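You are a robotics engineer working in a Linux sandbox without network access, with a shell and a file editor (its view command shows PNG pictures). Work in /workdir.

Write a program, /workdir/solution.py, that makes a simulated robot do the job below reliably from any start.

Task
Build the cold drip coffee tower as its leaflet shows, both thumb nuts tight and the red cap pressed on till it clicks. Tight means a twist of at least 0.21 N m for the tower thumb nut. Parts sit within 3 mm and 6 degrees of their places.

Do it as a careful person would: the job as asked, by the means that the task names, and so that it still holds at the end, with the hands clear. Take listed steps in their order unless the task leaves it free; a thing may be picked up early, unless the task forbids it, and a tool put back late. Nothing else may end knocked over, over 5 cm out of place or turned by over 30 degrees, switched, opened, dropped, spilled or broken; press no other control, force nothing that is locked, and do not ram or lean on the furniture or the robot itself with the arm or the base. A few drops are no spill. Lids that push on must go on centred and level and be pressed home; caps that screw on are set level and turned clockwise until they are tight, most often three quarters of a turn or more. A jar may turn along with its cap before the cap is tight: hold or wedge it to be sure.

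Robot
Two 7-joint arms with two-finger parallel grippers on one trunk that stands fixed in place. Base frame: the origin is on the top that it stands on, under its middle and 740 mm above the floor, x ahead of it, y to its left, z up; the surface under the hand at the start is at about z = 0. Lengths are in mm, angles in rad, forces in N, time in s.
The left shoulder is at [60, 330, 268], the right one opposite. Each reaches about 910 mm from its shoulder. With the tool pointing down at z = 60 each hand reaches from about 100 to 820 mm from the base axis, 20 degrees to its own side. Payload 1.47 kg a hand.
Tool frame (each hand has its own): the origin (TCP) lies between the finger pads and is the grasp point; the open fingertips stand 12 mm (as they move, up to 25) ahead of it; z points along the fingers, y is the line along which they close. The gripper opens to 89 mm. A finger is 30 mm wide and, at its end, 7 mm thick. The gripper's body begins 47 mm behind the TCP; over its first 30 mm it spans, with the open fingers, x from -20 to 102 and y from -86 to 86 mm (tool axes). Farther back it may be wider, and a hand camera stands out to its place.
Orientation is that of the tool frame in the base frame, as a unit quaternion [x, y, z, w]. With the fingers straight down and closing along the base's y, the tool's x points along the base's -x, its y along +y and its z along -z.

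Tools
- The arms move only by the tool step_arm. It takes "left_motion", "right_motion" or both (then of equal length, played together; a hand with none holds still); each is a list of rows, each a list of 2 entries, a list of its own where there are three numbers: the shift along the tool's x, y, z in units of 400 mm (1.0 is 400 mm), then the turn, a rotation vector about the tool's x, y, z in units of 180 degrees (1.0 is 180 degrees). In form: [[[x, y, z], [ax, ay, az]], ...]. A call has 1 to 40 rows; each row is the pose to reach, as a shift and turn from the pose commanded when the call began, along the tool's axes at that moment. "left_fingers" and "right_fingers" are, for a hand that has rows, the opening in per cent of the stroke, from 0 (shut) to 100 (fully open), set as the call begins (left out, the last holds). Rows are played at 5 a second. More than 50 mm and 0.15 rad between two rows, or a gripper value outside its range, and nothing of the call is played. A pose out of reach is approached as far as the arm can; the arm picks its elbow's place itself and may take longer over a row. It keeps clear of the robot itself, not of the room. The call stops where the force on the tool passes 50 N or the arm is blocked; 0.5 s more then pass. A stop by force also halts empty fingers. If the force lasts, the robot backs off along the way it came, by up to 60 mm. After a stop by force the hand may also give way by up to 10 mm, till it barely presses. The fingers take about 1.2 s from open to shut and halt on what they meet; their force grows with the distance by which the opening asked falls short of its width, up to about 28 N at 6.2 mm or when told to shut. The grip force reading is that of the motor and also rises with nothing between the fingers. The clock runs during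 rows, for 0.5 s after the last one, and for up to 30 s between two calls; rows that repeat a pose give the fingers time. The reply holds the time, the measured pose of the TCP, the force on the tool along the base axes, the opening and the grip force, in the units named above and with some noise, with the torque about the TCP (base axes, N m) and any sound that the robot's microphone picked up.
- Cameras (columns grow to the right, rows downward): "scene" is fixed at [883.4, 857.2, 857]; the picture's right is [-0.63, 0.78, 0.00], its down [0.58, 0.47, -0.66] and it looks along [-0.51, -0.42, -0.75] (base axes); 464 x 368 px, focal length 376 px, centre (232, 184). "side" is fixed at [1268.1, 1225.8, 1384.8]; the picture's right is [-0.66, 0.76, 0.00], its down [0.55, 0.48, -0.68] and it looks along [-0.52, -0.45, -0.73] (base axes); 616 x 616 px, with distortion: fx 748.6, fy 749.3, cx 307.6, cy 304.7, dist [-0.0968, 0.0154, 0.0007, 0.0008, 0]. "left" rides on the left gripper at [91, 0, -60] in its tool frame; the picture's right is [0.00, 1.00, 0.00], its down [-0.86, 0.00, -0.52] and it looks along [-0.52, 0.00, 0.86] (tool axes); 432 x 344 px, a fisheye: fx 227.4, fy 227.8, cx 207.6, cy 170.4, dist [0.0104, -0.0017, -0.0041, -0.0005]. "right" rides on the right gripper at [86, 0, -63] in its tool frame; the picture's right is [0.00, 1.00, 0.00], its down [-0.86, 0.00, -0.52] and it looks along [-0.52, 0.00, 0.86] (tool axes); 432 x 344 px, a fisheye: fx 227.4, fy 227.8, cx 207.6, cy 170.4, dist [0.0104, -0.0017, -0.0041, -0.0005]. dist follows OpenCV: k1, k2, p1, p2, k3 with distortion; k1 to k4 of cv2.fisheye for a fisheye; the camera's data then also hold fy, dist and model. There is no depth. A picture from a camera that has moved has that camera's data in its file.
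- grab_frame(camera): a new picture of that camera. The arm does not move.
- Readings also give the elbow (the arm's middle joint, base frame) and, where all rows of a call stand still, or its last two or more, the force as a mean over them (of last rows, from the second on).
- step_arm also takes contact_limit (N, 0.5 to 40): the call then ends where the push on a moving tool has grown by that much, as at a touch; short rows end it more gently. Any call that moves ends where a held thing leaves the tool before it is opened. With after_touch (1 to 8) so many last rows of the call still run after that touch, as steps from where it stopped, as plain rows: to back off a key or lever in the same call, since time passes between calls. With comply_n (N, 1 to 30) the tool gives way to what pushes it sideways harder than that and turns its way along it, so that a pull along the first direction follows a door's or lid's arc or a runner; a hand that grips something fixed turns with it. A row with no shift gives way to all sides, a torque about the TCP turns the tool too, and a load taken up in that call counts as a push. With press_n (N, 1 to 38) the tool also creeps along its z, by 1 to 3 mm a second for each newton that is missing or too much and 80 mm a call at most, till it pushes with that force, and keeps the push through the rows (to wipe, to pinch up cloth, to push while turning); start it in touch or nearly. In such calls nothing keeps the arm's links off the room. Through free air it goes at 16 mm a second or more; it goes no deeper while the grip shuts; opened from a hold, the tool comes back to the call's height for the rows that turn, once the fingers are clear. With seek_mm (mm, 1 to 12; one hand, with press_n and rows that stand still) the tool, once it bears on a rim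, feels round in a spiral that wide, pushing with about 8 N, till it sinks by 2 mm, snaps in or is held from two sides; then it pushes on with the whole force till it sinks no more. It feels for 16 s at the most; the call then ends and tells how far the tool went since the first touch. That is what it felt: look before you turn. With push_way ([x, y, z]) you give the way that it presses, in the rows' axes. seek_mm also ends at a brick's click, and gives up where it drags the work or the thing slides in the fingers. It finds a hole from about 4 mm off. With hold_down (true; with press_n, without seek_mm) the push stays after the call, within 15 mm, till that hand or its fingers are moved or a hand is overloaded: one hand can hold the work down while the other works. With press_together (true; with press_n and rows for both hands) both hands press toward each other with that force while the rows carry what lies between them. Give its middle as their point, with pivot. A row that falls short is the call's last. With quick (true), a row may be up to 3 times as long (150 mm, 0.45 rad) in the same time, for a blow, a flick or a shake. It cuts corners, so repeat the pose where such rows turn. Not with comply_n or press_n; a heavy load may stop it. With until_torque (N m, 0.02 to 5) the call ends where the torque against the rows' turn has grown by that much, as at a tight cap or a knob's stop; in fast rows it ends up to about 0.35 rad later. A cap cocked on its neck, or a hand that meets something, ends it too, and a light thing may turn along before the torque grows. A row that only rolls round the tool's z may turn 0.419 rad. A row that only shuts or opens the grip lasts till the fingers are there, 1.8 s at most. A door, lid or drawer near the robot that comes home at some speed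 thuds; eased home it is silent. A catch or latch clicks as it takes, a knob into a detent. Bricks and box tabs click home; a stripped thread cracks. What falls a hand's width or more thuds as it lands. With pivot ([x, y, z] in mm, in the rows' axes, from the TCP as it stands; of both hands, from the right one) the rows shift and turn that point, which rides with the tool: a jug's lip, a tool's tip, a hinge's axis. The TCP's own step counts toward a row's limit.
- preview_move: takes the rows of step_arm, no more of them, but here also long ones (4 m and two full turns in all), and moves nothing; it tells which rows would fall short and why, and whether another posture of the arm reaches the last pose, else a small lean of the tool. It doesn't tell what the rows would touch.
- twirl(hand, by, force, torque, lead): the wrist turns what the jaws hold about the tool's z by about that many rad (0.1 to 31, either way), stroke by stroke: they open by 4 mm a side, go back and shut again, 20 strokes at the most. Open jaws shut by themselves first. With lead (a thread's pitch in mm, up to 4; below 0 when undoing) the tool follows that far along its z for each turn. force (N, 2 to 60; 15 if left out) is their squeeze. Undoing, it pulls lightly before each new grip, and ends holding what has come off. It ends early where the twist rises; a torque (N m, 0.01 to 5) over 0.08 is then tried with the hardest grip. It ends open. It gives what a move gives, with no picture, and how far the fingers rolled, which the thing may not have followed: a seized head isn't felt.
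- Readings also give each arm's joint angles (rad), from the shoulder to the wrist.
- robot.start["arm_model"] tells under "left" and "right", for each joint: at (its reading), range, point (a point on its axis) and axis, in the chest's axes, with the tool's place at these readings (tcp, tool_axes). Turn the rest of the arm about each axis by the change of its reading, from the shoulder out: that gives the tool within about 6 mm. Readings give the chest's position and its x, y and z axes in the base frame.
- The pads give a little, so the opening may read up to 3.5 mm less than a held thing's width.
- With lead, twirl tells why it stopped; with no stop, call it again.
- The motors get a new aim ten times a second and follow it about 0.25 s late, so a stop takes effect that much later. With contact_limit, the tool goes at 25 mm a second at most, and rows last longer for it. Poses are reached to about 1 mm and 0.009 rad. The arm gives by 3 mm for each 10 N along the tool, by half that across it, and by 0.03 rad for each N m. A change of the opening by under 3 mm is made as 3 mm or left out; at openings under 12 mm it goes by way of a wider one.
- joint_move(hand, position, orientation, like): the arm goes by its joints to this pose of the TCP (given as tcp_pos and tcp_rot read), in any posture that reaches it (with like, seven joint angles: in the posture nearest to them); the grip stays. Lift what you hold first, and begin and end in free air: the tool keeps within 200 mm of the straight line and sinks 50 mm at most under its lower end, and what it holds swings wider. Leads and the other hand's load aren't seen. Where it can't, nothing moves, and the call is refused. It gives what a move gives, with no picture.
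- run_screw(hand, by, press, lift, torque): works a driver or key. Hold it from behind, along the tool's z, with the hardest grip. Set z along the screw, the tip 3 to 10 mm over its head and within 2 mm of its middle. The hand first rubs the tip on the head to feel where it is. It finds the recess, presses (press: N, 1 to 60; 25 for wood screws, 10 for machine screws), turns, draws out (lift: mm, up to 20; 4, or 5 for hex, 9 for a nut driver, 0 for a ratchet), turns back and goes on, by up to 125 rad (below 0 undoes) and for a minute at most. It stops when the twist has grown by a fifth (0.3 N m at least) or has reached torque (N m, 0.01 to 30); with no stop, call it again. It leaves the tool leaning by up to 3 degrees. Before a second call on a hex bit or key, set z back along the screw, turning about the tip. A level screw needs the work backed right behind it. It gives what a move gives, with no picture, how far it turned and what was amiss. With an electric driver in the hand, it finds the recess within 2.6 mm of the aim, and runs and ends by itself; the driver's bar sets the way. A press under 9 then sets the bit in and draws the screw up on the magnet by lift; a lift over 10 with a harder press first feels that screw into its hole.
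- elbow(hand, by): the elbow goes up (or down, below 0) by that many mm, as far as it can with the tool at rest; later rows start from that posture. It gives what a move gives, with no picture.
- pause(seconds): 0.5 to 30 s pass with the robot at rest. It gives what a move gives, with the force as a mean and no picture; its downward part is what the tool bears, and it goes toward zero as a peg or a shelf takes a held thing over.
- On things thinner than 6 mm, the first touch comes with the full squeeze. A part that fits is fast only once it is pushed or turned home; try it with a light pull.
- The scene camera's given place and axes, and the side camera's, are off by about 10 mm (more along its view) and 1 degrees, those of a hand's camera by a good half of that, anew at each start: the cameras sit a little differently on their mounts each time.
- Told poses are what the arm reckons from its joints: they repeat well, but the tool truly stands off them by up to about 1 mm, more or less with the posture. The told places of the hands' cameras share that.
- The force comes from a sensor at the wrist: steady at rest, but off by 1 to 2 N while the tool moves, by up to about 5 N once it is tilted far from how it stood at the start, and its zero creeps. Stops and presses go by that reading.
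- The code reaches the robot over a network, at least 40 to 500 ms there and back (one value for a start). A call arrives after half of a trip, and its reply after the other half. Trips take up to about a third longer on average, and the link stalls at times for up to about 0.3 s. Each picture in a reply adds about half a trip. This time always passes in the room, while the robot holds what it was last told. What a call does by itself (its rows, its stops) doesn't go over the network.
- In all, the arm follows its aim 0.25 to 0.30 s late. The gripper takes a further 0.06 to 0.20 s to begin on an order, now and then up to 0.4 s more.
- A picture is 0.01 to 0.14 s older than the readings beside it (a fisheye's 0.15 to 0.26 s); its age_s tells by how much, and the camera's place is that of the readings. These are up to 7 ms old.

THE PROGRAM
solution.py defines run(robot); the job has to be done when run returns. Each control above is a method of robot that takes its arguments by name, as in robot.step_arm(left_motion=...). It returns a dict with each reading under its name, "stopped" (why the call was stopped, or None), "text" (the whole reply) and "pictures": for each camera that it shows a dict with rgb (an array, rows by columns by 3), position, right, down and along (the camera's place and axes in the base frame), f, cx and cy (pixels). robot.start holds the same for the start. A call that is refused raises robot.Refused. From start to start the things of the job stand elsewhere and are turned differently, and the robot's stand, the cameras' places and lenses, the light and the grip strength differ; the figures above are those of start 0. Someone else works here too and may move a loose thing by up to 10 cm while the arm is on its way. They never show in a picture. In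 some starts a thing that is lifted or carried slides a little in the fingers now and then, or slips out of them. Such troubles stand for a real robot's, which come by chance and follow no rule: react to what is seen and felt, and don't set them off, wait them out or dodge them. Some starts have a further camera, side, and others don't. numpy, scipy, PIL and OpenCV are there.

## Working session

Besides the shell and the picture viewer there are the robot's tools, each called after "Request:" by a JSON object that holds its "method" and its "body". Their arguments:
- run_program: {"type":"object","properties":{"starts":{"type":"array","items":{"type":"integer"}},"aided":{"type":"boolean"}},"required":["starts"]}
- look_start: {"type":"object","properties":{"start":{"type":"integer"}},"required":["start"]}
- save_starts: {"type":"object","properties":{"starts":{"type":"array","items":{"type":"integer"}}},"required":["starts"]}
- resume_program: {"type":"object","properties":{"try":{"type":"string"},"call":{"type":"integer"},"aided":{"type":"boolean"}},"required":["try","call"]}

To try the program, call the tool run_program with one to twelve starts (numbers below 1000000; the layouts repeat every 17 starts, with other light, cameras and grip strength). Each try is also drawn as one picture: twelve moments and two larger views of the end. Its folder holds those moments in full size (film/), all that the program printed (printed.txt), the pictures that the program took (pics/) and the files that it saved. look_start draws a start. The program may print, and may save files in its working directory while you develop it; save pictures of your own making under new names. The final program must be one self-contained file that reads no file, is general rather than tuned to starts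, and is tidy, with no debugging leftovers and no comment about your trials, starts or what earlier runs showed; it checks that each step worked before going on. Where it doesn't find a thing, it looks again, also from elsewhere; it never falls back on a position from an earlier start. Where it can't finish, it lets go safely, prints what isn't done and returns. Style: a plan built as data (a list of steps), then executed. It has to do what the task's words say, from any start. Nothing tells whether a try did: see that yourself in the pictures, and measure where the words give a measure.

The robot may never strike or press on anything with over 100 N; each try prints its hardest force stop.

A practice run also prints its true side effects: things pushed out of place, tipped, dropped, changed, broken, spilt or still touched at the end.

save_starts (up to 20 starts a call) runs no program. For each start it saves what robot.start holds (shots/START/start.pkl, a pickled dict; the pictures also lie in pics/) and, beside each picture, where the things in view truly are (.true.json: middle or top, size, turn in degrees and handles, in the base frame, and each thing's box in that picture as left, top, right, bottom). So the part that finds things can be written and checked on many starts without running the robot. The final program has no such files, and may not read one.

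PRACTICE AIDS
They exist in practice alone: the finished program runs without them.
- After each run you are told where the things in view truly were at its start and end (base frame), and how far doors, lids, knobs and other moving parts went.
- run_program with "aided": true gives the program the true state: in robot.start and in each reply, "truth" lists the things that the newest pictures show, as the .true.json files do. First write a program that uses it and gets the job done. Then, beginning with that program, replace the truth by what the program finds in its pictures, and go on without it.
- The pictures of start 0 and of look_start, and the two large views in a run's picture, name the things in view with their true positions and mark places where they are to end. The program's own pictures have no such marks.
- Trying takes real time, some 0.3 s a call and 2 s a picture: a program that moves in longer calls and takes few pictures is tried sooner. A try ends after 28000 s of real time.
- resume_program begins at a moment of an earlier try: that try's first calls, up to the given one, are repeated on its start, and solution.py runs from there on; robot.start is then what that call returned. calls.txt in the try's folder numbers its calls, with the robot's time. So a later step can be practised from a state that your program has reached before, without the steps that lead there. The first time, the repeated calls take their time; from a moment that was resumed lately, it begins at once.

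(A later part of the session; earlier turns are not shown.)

View /workdir/v/a.png

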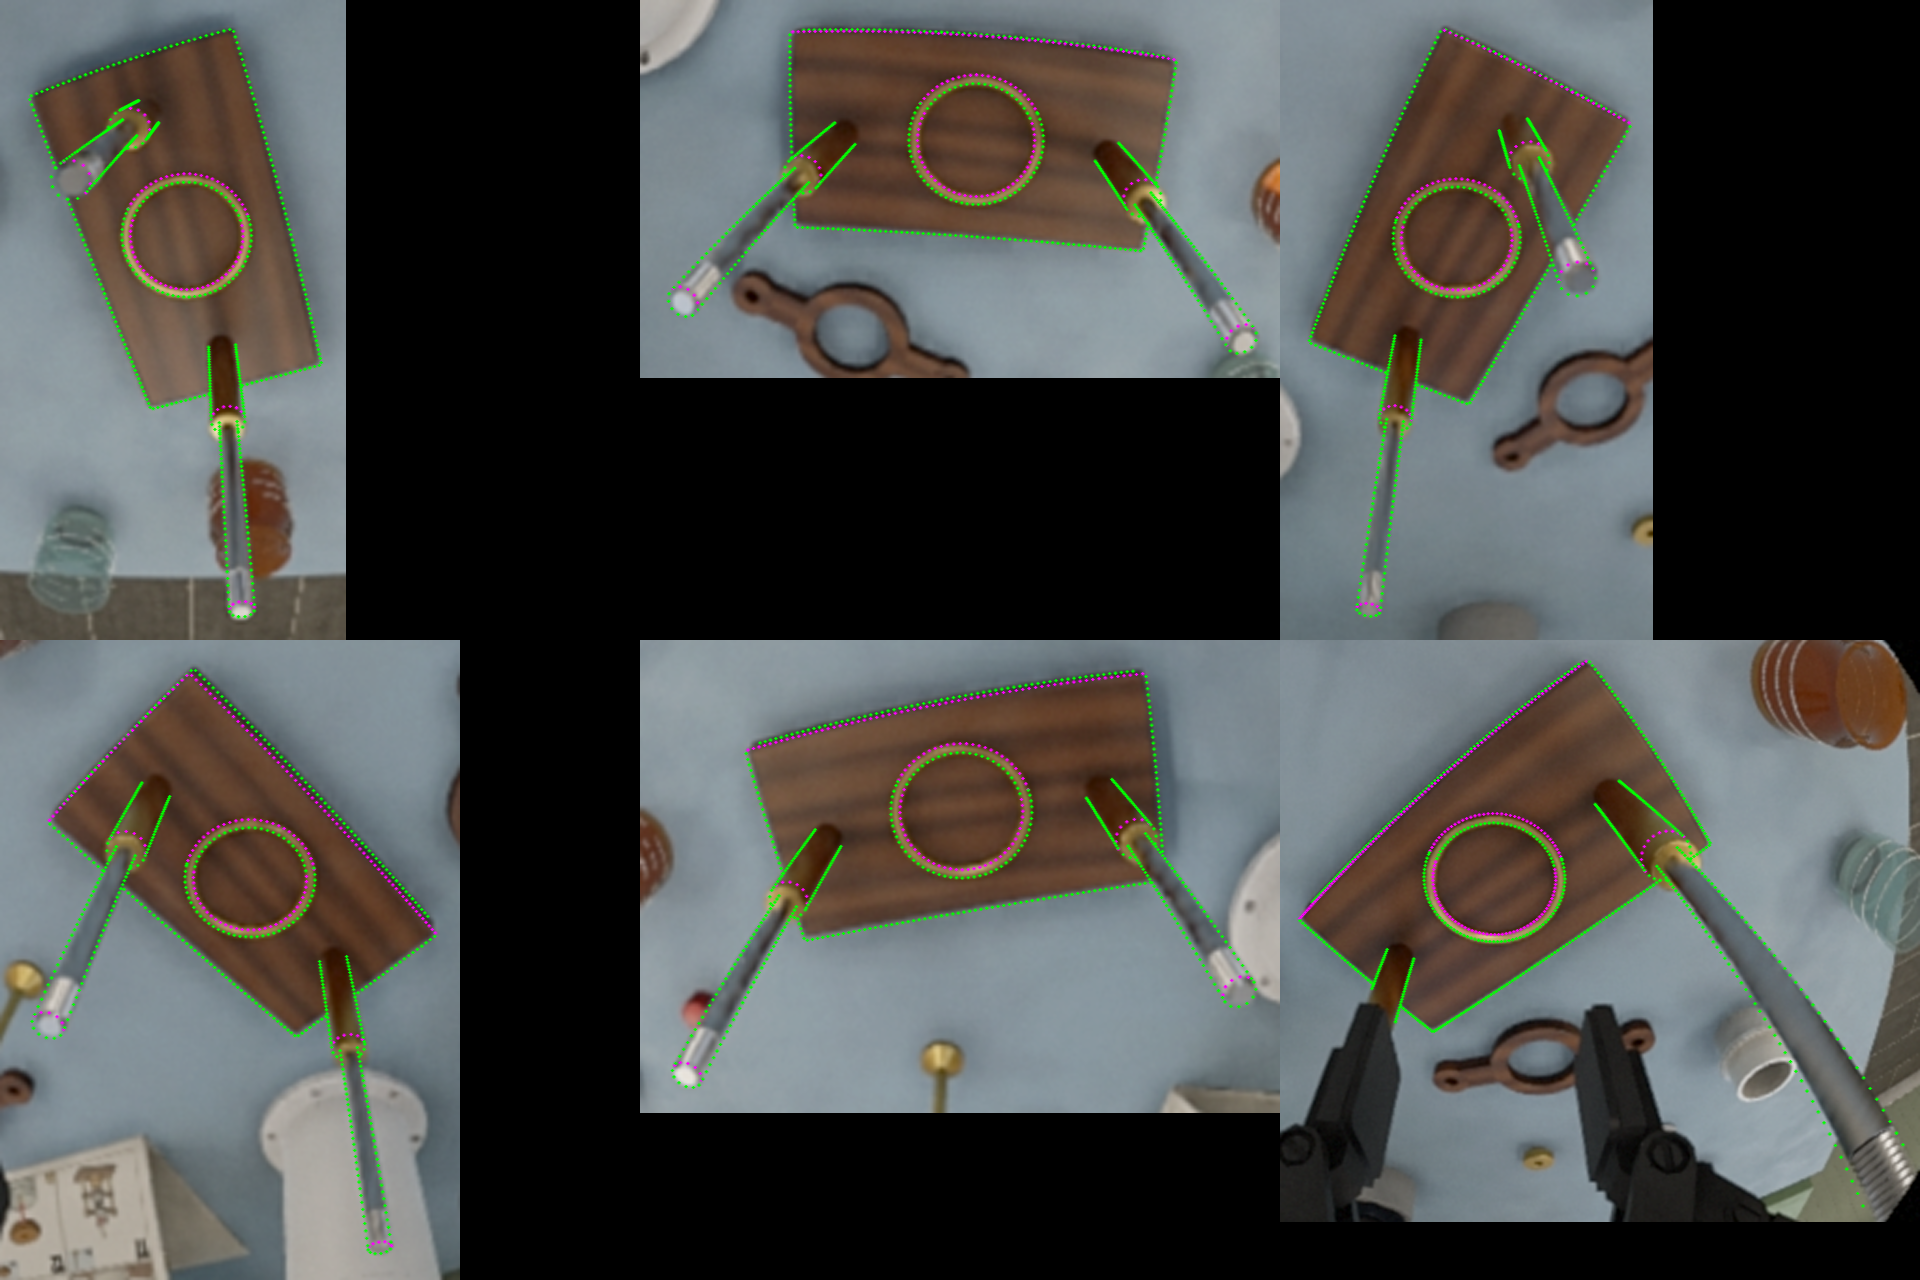

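```bash
cd /workdir; ls; ls dev dev/src runs; cat dev/src/00_head.py dev/src/10_kin.py
```

```text
dev
pics
runs
shots
solution.py
start0
v
dev:
S.py
cal14.py
cam0.py
carve.py
carve2.py
col0.py
lib0.py
m14.pkl
mont.py
ov.py
rec.py
sol.py
src
truth.py
viz.py

dev/src:
00_head.py
10_kin.py
20_shapes.py
30_see.py

runs:
002_start13
003_start11
004_start11
005_start14
"""Builds the cold drip coffee tower of the leaflet with a two-armed robot.

Lengths are in mm, angles in rad, forces in N; places are in the base frame unless said otherwise.
"""
import heapq
from dataclasses import dataclass, field, replace

import cv2
import numpy as np
from scipy.spatial.transform import Rotation

HANDS = ("left", "right")
UP = np.array([0.0, 0.0, 1.0])


class Trouble(Exception):
    """A step did not go as planned."""


# ---------------------------------------------------------------- geometry

def unit(v):
    return v / np.maximum(np.linalg.norm(v, axis=-1, keepdims=True), 1e-12)


def wrap(angle, period=2 * np.pi):
    return (angle + period / 2) % period - period / 2


def heading(angle):
    return np.array([np.cos(angle), np.sin(angle), 0.0])


def turn(vector):
    return Rotation.from_rotvec(vector).as_matrix()


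def turn_of(matrix):
    return Rotation.from_matrix(matrix).as_rotvec()


def spin(axis, angles):
    """Rotation matrices about one axis for an array of angles."""
    k = np.cross(np.eye(3), axis)
    angles = np.asarray(angles, float)[..., None, None]
    return np.eye(3) + np.sin(angles) * k + (1 - np.cos(angles)) * (k @ k)


def angle_about(axis, a, b):
    """The angle that turns a into b about axis."""
    along = (a * axis).sum(-1) * (b * axis).sum(-1)
    return np.arctan2((np.cross(a, b) * axis).sum(-1), (a * b).sum(-1) - along)


@dataclass(frozen=True)
class Pose:
    p: np.ndarray
    R: np.ndarray = field(default_factory=lambda: np.eye(3))

    def __matmul__(self, other):
        return Pose(self.p + self.R @ other.p, self.R @ other.R)

    def __call__(self, points):
        return np.asarray(points) @ self.R.T + self.p

    def inv(self):
        return Pose(-self.R.T @ self.p, self.R.T)

    def shifted(self, by):
        return Pose(self.p + by, self.R)

    def raised(self, dz):
        return self.shifted(dz * UP)

    def toward(self, other, share):
        return Pose(self.p + share * (other.p - self.p), self.R @ turn(share * turn_of(self.R.T @ other.R)))

    @property
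    def yaw(self):
        return np.arctan2(self.R[1, 0], self.R[0, 0])

    @property
    def tilt(self):
        return np.arccos(np.clip(self.R[2, 2], -1, 1))


def upright(x, y, z=0.0, yaw=0.0):
    return Pose(np.array([x, y, z], float), spin(UP, yaw))


def fingers_down(yaw, pitch=0.0):
    """Tool axes with the camera's side toward yaw, pitched about the closing line."""
    return spin(UP, yaw) @ np.diag([1.0, -1.0, -1.0]) @ spin(np.array([0.0, 1.0, 0.0]), pitch)


# ---------------------------------------------------------------- the robot's shape

WIDEST = 88.8
SWIVELS = np.array([0, .1, -.1, .22, -.22, .36, -.36, .52, -.52, .72, -.72, .95, -.95, 1.2, -1.2, 1.5, -1.5])

# Balls (x, y, z, radius) that cover the left arm's links, from the shoulder, with all joints at zero.
LINK_BALLS = {
    0: [(0, 0, -55, 50), (0, 8, 0, 54)],
    1: [(0, -72, 0, 54), (0, -82, 55, 48), (0, -72, 112, 52), (0, -12, 125, 56), (0, 0, 190, 48)],
    2: [(8, -5, 235, 50), (30, -15, 270, 52), (52, -22, 293, 52)],
    3: [(52, 55, 293, 50), (17, 60, 330, 48), (-15, 45, 375, 50), (-25, 5, 411, 48), (-25, 0, 456, 42)],
    4: [(-25, 5, 501, 44), (-25, 38, 541, 44), (-25, 60, 586, 38), (-25, 55, 635, 42)],
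    5: [(-25, -5, 635, 46), (-62, 0, 640, 46), (-101, 0, 650, 48), (-101, 0, 701, 42)],
}


def fingertip(opening):
    """How far the fingertips stand ahead of the TCP at this opening."""
    return np.sqrt(55.0 ** 2 - (opening / 2 - 8.94) ** 2) - 30.04


def finger_balls(opening):
    tip, half = fingertip(opening), opening / 2
    knuckle = np.array([np.interp(opening, [0, 25, 62, 89], v) for v in ([47, 59, 74, 83], [-42, -45, -56, -68])])
    root = np.array([half + 13, tip - 45])
    balls = [(x, half + 3.5, tip - dz, 3.5) for x in (-12.5, -4, 4, 12.5) for dz in (3.5, 9)]
    balls += [(x, half + 6.5, tip - dz, 6.5) for x in (-9.5, 0, 9.5) for dz in (17, 28, 39)]
    balls += [(0, *(root + share * (knuckle - root)), 10) for share in (0.2, 0.6, 1)]
    return np.array([(x, side * y, z, r) for x, y, z, r in balls for side in (-1, 1)])


PALM_BALLS = np.array(
    [(x, side * y, z, r) for side in (-1, 1) for x, y, z, r in
     [(-13, 44, -55, 8), (21, 44, -55, 8), (4, 28, -71, 25), (2, 22, -100, 32), (0, 12, -130, 39), (0, 12, -160, 40)]]
    + [(4, 0, -71, 25), (-45, 0, -92, 22), (-45, 0, -111, 22),
       (45, 0, -118, 9), (58, 0, -110, 9), (71, 0, -101, 9), (92, 0, -80, 27)], float)


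def hand_balls(opening):
    return np.vstack([finger_balls(opening), PALM_BALLS])


class Chain:
    """Kinematics of one arm, with the three shoulder axes meeting in a point."""

    def __init__(self, model, chest):
        points, axes = np.array(model["point"]), unit(np.array(model["axis"]))
        tool = Pose(np.array(model["tcp"]), Rotation.from_matrix(np.array(model["tool_axes"]).T).as_matrix())
        for j in range(6, -1, -1):
            back = spin(axes[j], -model["at"][j])
            undo = Pose(points[j] - back @ points[j], back)
            points[j + 1:], axes[j + 1:], tool = undo(points[j + 1:]), axes[j + 1:] @ back.T, undo @ tool
        self.points, self.axes, self.tool = chest(points), axes @ chest.R.T, chest @ tool
        self.low, self.high = np.array(model["range"]).T
        self.shoulder, self.elbow, self.wrist = self.points[[1, 3, 5]]
        mirror = [1, np.sign(self.shoulder[1]), 1, 1]
        self.links = {j: np.array(b) * mirror + [*self.shoulder, 0] for j, b in LINK_BALLS.items()}

    def frames(self, q):
        """Rotation and shift of every link and of the tool, for rows of joint angles."""
        R, t, out = np.eye(3)[None], np.zeros((1, 3)), []
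        for j in range(7):
            step = spin(self.axes[j], q[:, j])
            t = t + (R @ (self.points[j] - step @ self.points[j])[..., None])[..., 0]
            R = R @ step
            out.append((R, t))
        return out + [(R @ self.tool.R, t + R @ self.tool.p)]

    def pose(self, q):
        R, t = self.frames(np.asarray(q, float)[None])[-1]
        return Pose(t[0], R[0])

    def balls(self, q, hand):
        """Balls of the links and balls of the hand (given in tool axes), for rows of joint angles."""
        frames = self.frames(q)

        def carried(balls, R, t):
            centres = balls[:, :3] @ R.transpose(0, 2, 1) + t[:, None]
            return np.concatenate([centres, np.broadcast_to(balls[:, 3:], (*centres.shape[:2], 1))], 2)

        return np.concatenate([carried(b, *frames[j]) for j, b in self.links.items()], 1), carried(hand, *frames[-1])

    def solve(self, pose, swivels=SWIVELS):
        """Elbow-up postures for a tool pose and, for each, how far its wrist is swung out of the arm's plane."""
        a, rest = self.axes, self.tool.inv()
        whole = pose @ rest
        roll = whole.R @ a[6]
        inward = (self.shoulder - pose.p) * [1, 1, 0]
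        inward -= UP * (inward @ roll) / roll[2] if abs(roll[2]) > 0.2 else 0
        q7 = wrap(angle_about(roll, inward, whole.R @ (self.wrist - self.points[6])) + swivels)
        undo = spin(a[6], -q7)
        R6 = whole.R @ undo
        reach = whole(self.points[6] + undo @ (self.wrist - self.points[6])) - self.shoulder
        span = np.linalg.norm(reach, axis=1)

        upper, fore = self.shoulder - self.elbow, self.wrist - self.elbow
        lu, lf = np.linalg.norm(upper), np.linalg.norm(fore)
        cosine = (lu ** 2 + lf ** 2 - span ** 2) / (2 * lu * lf)
        q4 = (angle_about(a[3], fore, upper) - np.arccos(np.clip(cosine, -1, 1))) % (2 * np.pi)
        R4 = spin(a[3], q4)
        reach0, axis0 = unit(R4 @ fore - upper), R4 @ a[4]

        e1, hinge = unit(reach), R6 @ a[5]
        along, lean = (reach0 * axis0).sum(1), (hinge * e1).sum(1)
        e2 = unit(hinge - lean[:, None] * e1)
        across = -along * lean / np.sqrt(np.maximum(1 - lean ** 2, 1e-9))
        left_over = 1 - along ** 2 - across ** 2
        e3 = np.cross(e1, e2)
        e3 *= -np.sign(along * e3[:, 2])[:, None]
        axis = along[:, None] * e1 + across[:, None] * e2 + np.sqrt(np.maximum(left_over, 0))[:, None] * e3

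        def triad(u, v):
            n = unit(np.cross(u, v))
            return np.stack([u, n, np.cross(u, n)], 2)

        R3 = triad(e1, axis) @ triad(reach0, axis0).transpose(0, 2, 1)
        R56 = (R3 @ R4).transpose(0, 2, 1) @ R6
        q5 = angle_about(a[4], a[5], R56 @ a[5])
        q6 = angle_about(a[5], a[6], (spin(a[4], -q5) @ R56) @ a[6])
        q6 = wrap(q6 - (self.low[5] + self.high[5]) / 2) + (self.low[5] + self.high[5]) / 2
        postures, limb = [], R3 @ a[2]
        for side in (1, -1):
            q2 = side * np.arccos(np.clip(limb @ a[2], -1, 1))
            R2 = spin(a[1], q2)
            q1 = angle_about(a[0], R2 @ a[2], limb)
            q3 = angle_about(a[2], a[1], (spin(a[0], q1) @ R2).transpose(0, 2, 1) @ R3 @ a[1])
            postures.append(np.stack([q1, q2, q3, q4, q5, q6, q7], 1))
        q = np.vstack(postures)
        fine = np.tile((np.abs(cosine) < 1) & (left_over > 0), 2) & (self.slack(q) > 0)
        return q[fine], np.tile(swivels, 2)[fine]

    def slack(self, q):
        """The least distance of a joint from the ends of its range."""
        return np.minimum(q - self.low, self.high - q).min(-1)

    def follow(self, q, poses):
        """The postures that small least joint motions give along a run of tool poses."""
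        q, out = np.array(q, float), []
        for pose in poses:
            for _ in range(3):
                frames = self.frames(q[None])
                R, t = frames[-1][0][0], frames[-1][1][0]
                axes = np.array([frames[j][0][0] @ self.axes[j] for j in range(7)])
                points = np.array([frames[j][0][0] @ self.points[j] + frames[j][1][0] for j in range(7)])
                jacobian = np.vstack([np.cross(axes, t - points).T / 300, axes.T])
                miss = np.r_[(pose.p - t) / 300, turn_of(pose.R @ R.T)]
                q = q + jacobian.T @ np.linalg.solve(jacobian @ jacobian.T + 1e-4 * np.eye(6), miss)
            if np.linalg.norm(miss) > 0.003:
                return None
            out.append(q)
        return np.array(out)
```

```bash
cd /workdir; cat dev/src/20_shapes.py dev/src/30_see.py; cat dev/S.py dev/viz.py dev/rec.py dev/mont.py dev/truth.py
```

```text
# ---------------------------------------------------------------- the parts' shapes

POST = 70.0


@dataclass
class Shape:
    """Solids that hide things and the edges that show in a picture, in a part's own axes."""
    tubes: list = field(default_factory=list)     # x, bottom, top, bore radius, outer radius
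    boxes: list = field(default_factory=list)     # low corner, high corner
    rims: list = field(default_factory=list)      # x, height, radius, +1 outer or -1 inner, +1 top or -1 bottom
    flanks: list = field(default_factory=list)    # x, bottom, top, bottom radius, top radius
    lines: list = field(default_factory=list)     # from, to, outward normal, +1 top or -1 bottom

    def __add__(self, other):
        return Shape(*(a + b for a, b in zip(vars(self).values(), vars(other).values())))


def lathe(*steps, x=0.0):
    """A turned part from its steps, lowest first: bottom, top, bottom radius, top radius, bore radius."""
    shape = Shape()
    for k, (z0, z1, r0, r1, bore) in enumerate(steps):
        below, above = steps[k - 1] if k else None, steps[k + 1] if k + 1 < len(steps) else None
        cuts = np.linspace(0, 1, 2 if r0 == r1 else 5)
        for a, b in zip(cuts, cuts[1:]):
            shape.tubes.append((x, z0 + a * (z1 - z0), z0 + b * (z1 - z0), bore, min(r0 + s * (r1 - r0) for s in (a, b))))
        shape.flanks.append((x, z0, z1, r0, r1))
        if below is None or below[3] < r0:
            shape.rims.append((x, z0, r0, 1, -1))
        if above is None or above[2] < r1 or (r0 == r1 and above[3] < r1):
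            shape.rims.append((x, z1, r1, 1, 1))
        if bore and (above is None or above[4] > bore):
            shape.rims.append((x, z1, bore, -1, 1))
    return shape


def slab(x0, x1, half, z0, z1, ends=True):
    shape = Shape(boxes=[((x0, -half, z0), (x1, half, z1))])
    for z, face in ((z0, -1), (z1, 1)):
        shape.lines += [((x0, s * half, z), (x1, s * half, z), (0, s, 0), face) for s in (-1, 1)]
        if ends:
            shape.lines += [((x, -half, z), (x, half, z), (s, 0, 0), face) for x, s in ((x0, -1), (x1, 1))]
    return shape


def post(x):
    return lathe((20, 100, 8, 8, 0), (100, 212, 4.2, 4.2, 0), x=x)


def shelf_arm(side):
    x0, x1 = sorted((side * 34, side * 59))
    return lathe((0, 12, 14, 14, 5), x=side * POST) + slab(x0, x1, 11, 0, 12, ends=False)


SHAPES = {
    "base": slab(-100, 100, 55, 0, 20) + lathe((20, 23, 35, 35, 30.5)) + post(-POST) + post(POST),
    "shelf": lathe((0, 12, 37, 37, 26.5)) + shelf_arm(-1) + shelf_arm(1),
    "carafe": lathe((0, 44, 29, 29, 0), (44, 55, 29, 22.5, 0), (55, 61, 22.5, 22.5, 0), (61, 66, 24.5, 24.5, 21)),
    "cup": lathe((0, 6, 25, 25, 0), (6, 23, 25, 25, 22), (23, 27, 29, 29, 22), (27, 54, 25, 25, 22)),
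    "sieve": lathe((0, 4, 20, 20, 0), (4, 48, 4, 4, 0), (48, 64, 6, 6, 0)),
    "spreader": lathe((0, 6, 20.5, 20.5, 9), (6, 15, 26, 26, 25)),
    "sleeve": lathe((0, 3, 11, 11, 5), (3, 63, 8.5, 8.5, 5), (63, 66, 11, 11, 5)),
    "nut": lathe((0, 5, 8, 8, 4), (5, 15, 15, 15, 4)),
    "jar": lathe((0, 3, 23, 23, 0), (3, 9, 23, 23, 15), (9, 16, 23, 23, 20), (16, 68, 29, 29, 26)),
    "valve": lathe((0, 7, 14, 14, 0), (7, 17, 14, 4, 0), (17, 80, 4, 4, 0), (80, 88, 2.5, 2.5, 0)),
    "lid": lathe((0, 7, 24.5, 24.5, 5), (7, 16, 29, 29, 5)),
    "cap": lathe((0, 16, 11, 11, 0)),
}


def hand_shape(opening):
    """What of the hand stands in its camera's way, a little enlarged."""
    tip, half = fingertip(opening), opening / 2
    boxes = [((-40, -60, -120), (33, 60, -45))]
    for side in (-1, 1):
        for inner, outer, z0, z1, x in ((-0.5, 9, tip - 12, tip + 1.5, 17), (-0.5, 15, tip - 42, tip - 10, 17.5),
                                        (1, 30, tip - 60, tip - 34, 17), (10, 56, -75, tip - 44, 12)):
            y0, y1 = sorted((side * (half + inner), side * (half + outer)))
            boxes.append(((-x, y0, z0), (x, y1, z1)))
    return Shape(boxes=boxes)


def blocked(shape, points, eye):
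    """Which of the points (in the shape's axes) the shape hides from the eye."""
    ray = unit(eye - points)
    ray = np.where(np.abs(ray) < 1e-6, 1e-6, ray)
    reach = np.linalg.norm(eye - points, axis=1)[:, None]
    hidden = np.zeros(len(points), bool)
    if shape.tubes:
        x, z0, z1, bore, outer = np.array(shape.tubes).T
        ends = [(z - points[:, 2:]) / ray[:, 2:] for z in (z0 + 0.15, z1 - 0.15)]
        t0, t1 = np.maximum(np.minimum(*ends), 0), np.minimum(np.maximum(*ends), reach)
        px, py, dx, dy = points[:, :1] - x, points[:, 1:2], ray[:, :1], ray[:, 1:2]
        nearest = np.clip(-(px * dx + py * dy) / (dx ** 2 + dy ** 2), t0, t1)
        near, a, b = (np.hypot(px + t * dx, py + t * dy) for t in (nearest, t0, t1))
        hidden |= ((t0 < t1) & (near < outer - 0.15) & (np.maximum(a, b) > bore + 0.15 * (bore > 0))).any(1)
    for low, high in shape.boxes:
        ends = [(corner - points) / ray for corner in (np.add(low, 0.15), np.subtract(high, 0.15))]
        hidden |= np.maximum(np.minimum(*ends).max(1), 0) < np.minimum(np.maximum(*ends).min(1), reach[:, 0])
    return hidden


def edge_points(shape, eye, spacing):
    """Points on a shape's edges: place, direction, edge number, and whether the shape's outline runs there."""
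    found = []

    def add(points, along, outline):
        found.append((points, np.broadcast_to(along, points.shape), np.full(len(points), len(found)),
                      np.broadcast_to(outline, len(points))))

    def stretch(a, b):
        count = max(1, int(np.linalg.norm(b - a) / spacing))
        return a + (np.arange(count)[:, None] + 0.5) / count * (b - a), unit(b - a)

    for x, z, radius, outer, face in shape.rims:
        angles = np.linspace(0, 2 * np.pi, max(12, int(2 * np.pi * radius / spacing)), endpoint=False)
        radial = np.stack([np.cos(angles), np.sin(angles), 0 * angles], 1)
        points = [x, 0, z] + radius * radial
        add(points, np.cross(UP, radial), (outer * (radial * (eye - points)).sum(1) > 0) != (face * (eye[2] - z) > 0))
    for x, z0, z1, r0, r1 in shape.flanks:
        off = eye - [x, 0, z0]
        cosine = (r0 + (r1 - r0) / (z1 - z0) * off[2]) / max(np.hypot(*off[:2]), 1e-6)
        for side in (-1, 1):
            radial = heading(np.arctan2(off[1], off[0]) + side * np.arccos(np.clip(cosine, -1, 1)))
            points, along = stretch([x, 0, z0] + r0 * radial, [x, 0, z1] + r1 * radial)
            add(points if abs(cosine) < 0.95 else points[:0], along, True)
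    for a, b, normal, face in shape.lines:
        points, along = stretch(np.array(a, float), np.array(b, float))
        add(points, along, (np.dot(normal, eye - a) > 0) != (face * (eye[2] - a[2]) > 0))
    points, along, number, outline = (np.concatenate(column) for column in zip(*found))
    keep = np.ones(len(points), bool)
    for low, high in shape.boxes:
        keep &= ~((points > np.add(low, [0.3, 0.3, -0.1])) & (points < np.subtract(high, [0.3, 0.3, -0.1]))).all(1) \
            | (points[:, 2] > high[2] + 0.1)
    return points[keep], along[keep], number[keep], outline[keep]


# ---------------------------------------------------------------- pictures and edge fitting

@dataclass(eq=False)
class Thing:
    kind: str
    pose: Pose

    @property
    def shape(self):
        return SHAPES[self.kind]


@dataclass(eq=False)
class Mount:
    """How a camera truly sits, seen from where it is told to be."""
    pose: Pose = field(default_factory=lambda: Pose(np.zeros(3)))


class View:
    """A picture, its camera, and the hand that the camera rides on (if any)."""

    def __init__(self, picture, hand=None, tool=None, opening=None, mount=None):
        self.hand, self.tool, self.opening = hand, tool, opening
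        self.lens = {key: value for key, value in picture.items() if key != "rgb"}
        axes = np.stack([picture[key] for key in ("right", "down", "along")], 1)
        self.told = Pose(np.array(picture["position"], float), Rotation.from_matrix(axes).as_matrix())
        self.mount = mount or Mount()
        self.rgb = np.asarray(picture["rgb"], np.float32)
        self.size = np.array(self.rgb.shape[1::-1])
        mix = np.array([[0.33, 1.1, 0.7], [0.45, -1.1, 0.7], [0.22, 0.0, -1.4]], np.float32)
        self.tones = cv2.GaussianBlur(self.rgb @ mix / np.percentile(self.rgb, 70), (0, 0), 0.6)

    @property
    def camera(self):
        return self.told @ self.mount.pose

    def project(self, points, camera=None):
        x, y, z = np.moveaxis((camera or self.camera).inv()(points), -1, 0)
        lens, k = self.lens, self.lens.get("dist", np.zeros(5))
        if lens.get("model") == "fisheye":
            r = np.hypot(x, y) + 1e-9
            theta = np.arctan2(r, z)
            scale = theta * np.polyval([*k[3::-1], 1], theta ** 2) / r
            u, v = x * scale, y * scale
            wild = theta > 1.06
        else:
            x, y = x / np.maximum(z, 1), y / np.maximum(z, 1)
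            r2 = x ** 2 + y ** 2
            scale = np.polyval([k[4], k[1], k[0], 1], r2)
            u = x * scale + 2 * k[2] * x * y + k[3] * (r2 + 2 * x ** 2)
            v = y * scale + 2 * k[3] * x * y + k[2] * (r2 + 2 * y ** 2)
            wild = r2 > 2.5
        return np.stack([lens["f"] * u + lens["cx"] + 1e4 * wild, lens.get("fy", lens["f"]) * v + lens["cy"]], -1)

    def inside(self, pixels, border=2):
        return ((pixels >= border) & (pixels <= self.size - 1 - border)).all(-1)

    def hidden(self, points, things):
        eye = self.camera.p
        solids = [(thing.shape, thing.pose) for thing in things]
        if self.tool:
            solids.append((hand_shape(self.opening), self.tool))
        hidden = np.zeros(len(points), bool)
        for shape, pose in solids:
            back = pose.inv()
            hidden |= blocked(shape, back(points), back(eye))
        return hidden


def sample(image, pixels, smooth=cv2.INTER_LINEAR):
    flat = pixels.reshape(-1, 2).astype(np.float32)
    padded = np.resize(flat, (len(flat) // 1024 + 1, 1024, 2))
    values = cv2.remap(image, padded, None, smooth, borderMode=cv2.BORDER_REPLICATE)
    return values.reshape(-1, *image.shape[2:])[:len(flat)].reshape(*pixels.shape[:-1], *image.shape[2:])


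@dataclass
class Edges:
    """The visible edge points of one thing in one view, and where the picture shows them."""
    view: View
    thing: Thing
    points: np.ndarray
    normals: np.ndarray
    numbers: np.ndarray
    outline: np.ndarray
    found: np.ndarray = None
    weights: np.ndarray = None

    def pixels(self, pose=None, camera=None):
        return self.view.project((pose or self.thing.pose)(self.points), camera)

    def contrast(self, pixels):
        step = sample(self.view.tones, pixels + 0.7 * self.normals) - sample(self.view.tones, pixels - 0.7 * self.normals)
        return np.linalg.norm(step, axis=-1)

    def search(self, span):
        """Finds, across each edge point, the nearest clear step in the picture."""
        pixels, offsets = self.pixels(), np.arange(-span - 0.5, span + 0.6, 0.5)
        steps = self.contrast(pixels + offsets[:, None, None] * self.normals)
        before, middle, after = steps[:-2], steps[1:-1], steps[2:]
        merit = middle * ((middle > before) & (middle >= after)) / (1 + (offsets[1:-1, None] / (0.6 * span)) ** 2)
        best, each = merit.argmax(0), np.arange(len(pixels))
        before, middle, after = before[best, each], middle[best, each], after[best, each]
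        offset = offsets[1:-1][best] + 0.25 * (after - before) / np.maximum(2 * middle - before - after, 1e-6)
        self.found = pixels + np.clip(offset, -span, span)[:, None] * self.normals
        self.weights = (merit[best, each] > 0) * middle ** 2 / (middle ** 2 + 0.08 ** 2) * np.where(self.outline, 1, 0.5)
        return self

    def misses(self, pose=None, camera=None):
        return ((self.pixels(pose, camera) - self.found) * self.normals).sum(1)


def edges_of(view, thing, others=(), every=2.0):
    eye = thing.pose.inv()(view.camera.p)
    points, along, numbers, outline = edge_points(thing.shape, eye, every * np.linalg.norm(eye) / view.lens["f"])
    placed = thing.pose(points)
    pixels = view.project(placed)
    run = view.project(thing.pose(points + 0.5 * along)) - pixels
    keep = view.inside(pixels, 4)
    keep[keep] = ~view.hidden(placed[keep], [thing, *(other for other in others if other is not thing)])
    return Edges(view, thing, points[keep], unit(run[keep, ::-1] * [1, -1]), numbers[keep], outline[keep])


def nudged(pose, step):
    """A pose shifted along, and turned about, its own axes."""
    return pose @ Pose(np.asarray(step[:3], float), turn(step[3:]))


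PROBES = np.diag([0.05, 0.05, 0.05, 5e-4, 5e-4, 5e-4])
ON_TABLE = np.array([30, 30, 0, 0, 0, 0.3])


def adjust(edges, spreads, homes, cut):
    """One robust least-squares step. spreads: how far each thing's or mount's pose may stray from its home."""
    slots = {key: slice(6 * k, 6 * k + 6) for k, key in enumerate(spreads)}
    poses = {key: key.pose for key in spreads}
    prior = 1 / np.maximum(np.concatenate(list(spreads.values())), 1e-6) ** 2
    strays = [homes[key].inv() @ poses[key] for key in spreads]
    normal, pull = np.diag(prior), prior * np.concatenate([np.r_[s.p, turn_of(s.R)] for s in strays])
    for e in edges:
        miss = e.misses()
        weight = e.weights * np.maximum(1 - (miss / cut) ** 2, 0) ** 2 / 1.5 ** 2
        jacobian = np.zeros((len(miss), len(prior)))
        for k, probe in enumerate(PROBES):
            if e.thing in slots and spreads[e.thing][k]:
                jacobian[:, slots[e.thing].start + k] = (e.misses(nudged(e.thing.pose, probe)) - miss) / probe[k]
            if e.view.mount in slots:
                jacobian[:, slots[e.view.mount].start + k] = (e.misses(None, nudged(e.view.camera, probe)) - miss) / probe[k]
        normal += jacobian.T @ (weight[:, None] * jacobian)
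        pull += jacobian.T @ (weight * miss)
    step = -np.linalg.solve(normal, pull)
    for key, slot in slots.items():
        key.pose = nudged(poses[key], step[slot])
    return normal


def fit(pairs, spreads, others=(), spans=(4, 2.5, 1.5, 1.5), homes=None):
    """Moves things (and camera mounts) until their edges lie on those of the pictures; pairs are (view, thing)."""
    homes = {key: key.pose for key in spreads} | (homes or {})
    for span in spans:
        edges = [e.search(span) for e in (edges_of(view, thing, others) for view, thing in pairs) if len(e.points) > 5]
        for cut in (1.5 * span, span, 0.8 * span):
            adjust(edges, spreads, homes, cut)
    return edges


"""loads the source parts as one module"""
import glob,sys,types
src=''.join(open(f).read() for f in sorted(glob.glob('/workdir/dev/src/*.py')))
open('/workdir/dev/sol.py','w').write(src)
sys.path.insert(0,'/workdir/dev')
from sol import *
import sol, pickle
np.set_printoptions(precision=2, suppress=True, linewidth=200)
def start(i): return pickle.load(open(f'/workdir/shots/{i}/start.pkl','rb'))
def chains(s): 
    ch=Pose(np.array(s['chest position']),np.eye(3))
    return {h:Chain(s['arm_model'][h],ch) for h in HANDS}
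from S import *
from mont import mont
def show(edges,k=4,pad=10,box=None,gamma=0.75,label=''):
    if not isinstance(edges,list): edges=[edges]
    v=edges[0].view; P=np.vstack([e.pixels() for e in edges])
    lo=np.maximum(P.min(0)-pad,0).astype(int); hi=np.minimum(P.max(0)+pad,v.size).astype(int)
    if box: k=min(box/(hi-lo))
    im=(255*(v.rgb[lo[1]:hi[1],lo[0]:hi[0],::-1]/255)**gamma).astype(np.uint8); im=cv2.resize(im,None,fx=k,fy=k,interpolation=cv2.INTER_CUBIC)
    for e in edges:
        for p,o in zip(e.pixels(),e.outline): cv2.circle(im,tuple((((p-lo+.5)*k-.5)*16).astype(int)),16,(0,255,0) if o else (255,0,255),-1,cv2.LINE_AA,4)
    cv2.putText(im,label,(3,14),0,0.5,(0,255,255))
    return im
def truth_things(T):
    return [Thing(t['name'].split()[-1],upright(*t['centre'][:2],t['foot_top_z'][0],np.radians(t['yaw']))) for t in T if 'leaflet' not in t['name']]
def log_views(path):
    log=pickle.load(open(path,'rb')); out=[]; last=None; M={h:Mount() for h in HANDS}
    for k,(n,kw,r) in enumerate(log):
        if 'left_tcp_pos' in r: last=r
        if n=='grab_frame' and kw['camera'] in HANDS:
            h=kw['camera']; tool=Pose(np.array(last[h+'_tcp_pos']),Rotation.from_quat(last[h+'_tcp_rot']).as_matrix())
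            v=View(r['pictures'][h],h,tool,last[h+'_opening'],M[h]); v.truth=r.get('truth'); v.k=k; v.reading=last; out.append(v)
    return out,M,log
class Rec:
    """development recorder"""
    def __init__(s, robot):
        s._r=robot; s.start=robot.start; s.Refused=robot.Refused; s.log=[('start',{},robot.start)]
    def __getattr__(s,name):
        f=getattr(s._r,name)
        def g(**kw):
            r=f(**kw); s.log.append((name,kw,r)); return r
        return g
    def dump(s):
        import pickle; pickle.dump(s.log,open('log.pkl','wb'))
import cv2, numpy as np, sys
def mont(files, out='/workdir/v/a.png', cols=4, s=1.0, flip=False, crop=None, gamma=1.0):
    ims=[]
    for f in files:
        im=cv2.imread(f) if isinstance(f,str) else f
        if flip: im=im[::-1,::-1]
        if crop: im=im[crop[1]:crop[3],crop[0]:crop[2]]
        if gamma!=1: im=(255*(im/255.)**gamma).astype(np.uint8)
        im=cv2.resize(im,None,fx=s,fy=s,interpolation=cv2.INTER_CUBIC)
        if isinstance(f,str): cv2.putText(im,f.split('/')[-1][:-4],(4,14),0,0.5,(0,255,255),1)
        ims.append(im)
    h=max(i.shape[0] for i in ims); w=max(i.shape[1] for i in ims)
    ims=[np.pad(i,((0,h-i.shape[0]),(0,w-i.shape[1]),(0,0))) for i in ims]
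    while len(ims)%cols: ims.append(np.zeros_like(ims[0]))
    cv2.imwrite(out,np.vstack([np.hstack(ims[k:k+cols]) for k in range(0,len(ims),cols)]))
import json,glob
def truth(i):
    out={}
    for c in ['scene','side','left','right']:
        try: t=json.load(open(f'/workdir/shots/{i}/pics/000_{c}.true.json'))
        except FileNotFoundError: continue
        for th in t['things']:
            out[(th['name'],tuple(th['centre']))]=th
    return list(out.values())
if __name__=='__main__':
    import numpy as np
    from collections import defaultdict
    D=defaultdict(list)
    for i in range(17):
        T=truth(i)
        P=np.array([t['centre'][:2] for t in T])
        d=np.linalg.norm(P[:,None]-P[None],axis=2)+1e4*np.eye(len(P))
        a,b=np.unravel_index(d.argmin(),d.shape)
        print(i,len(T),'mind',round(d.min()),T[a]['name'],T[b]['name'])
        for t in T: D[t['name']].append((i,t['centre'],t['yaw'],t['size']))
    for k,v in D.items():
        print(k,set(tuple(x[3]) for x in v))
        print('   ',' '.join(f"{x[0]}:({x[1][0]:.0f},{x[1][1]:.0f}"+(f",{x[2]:.0f})" if k in('drip tower base','tower shelf') else ')') for x in v))
```

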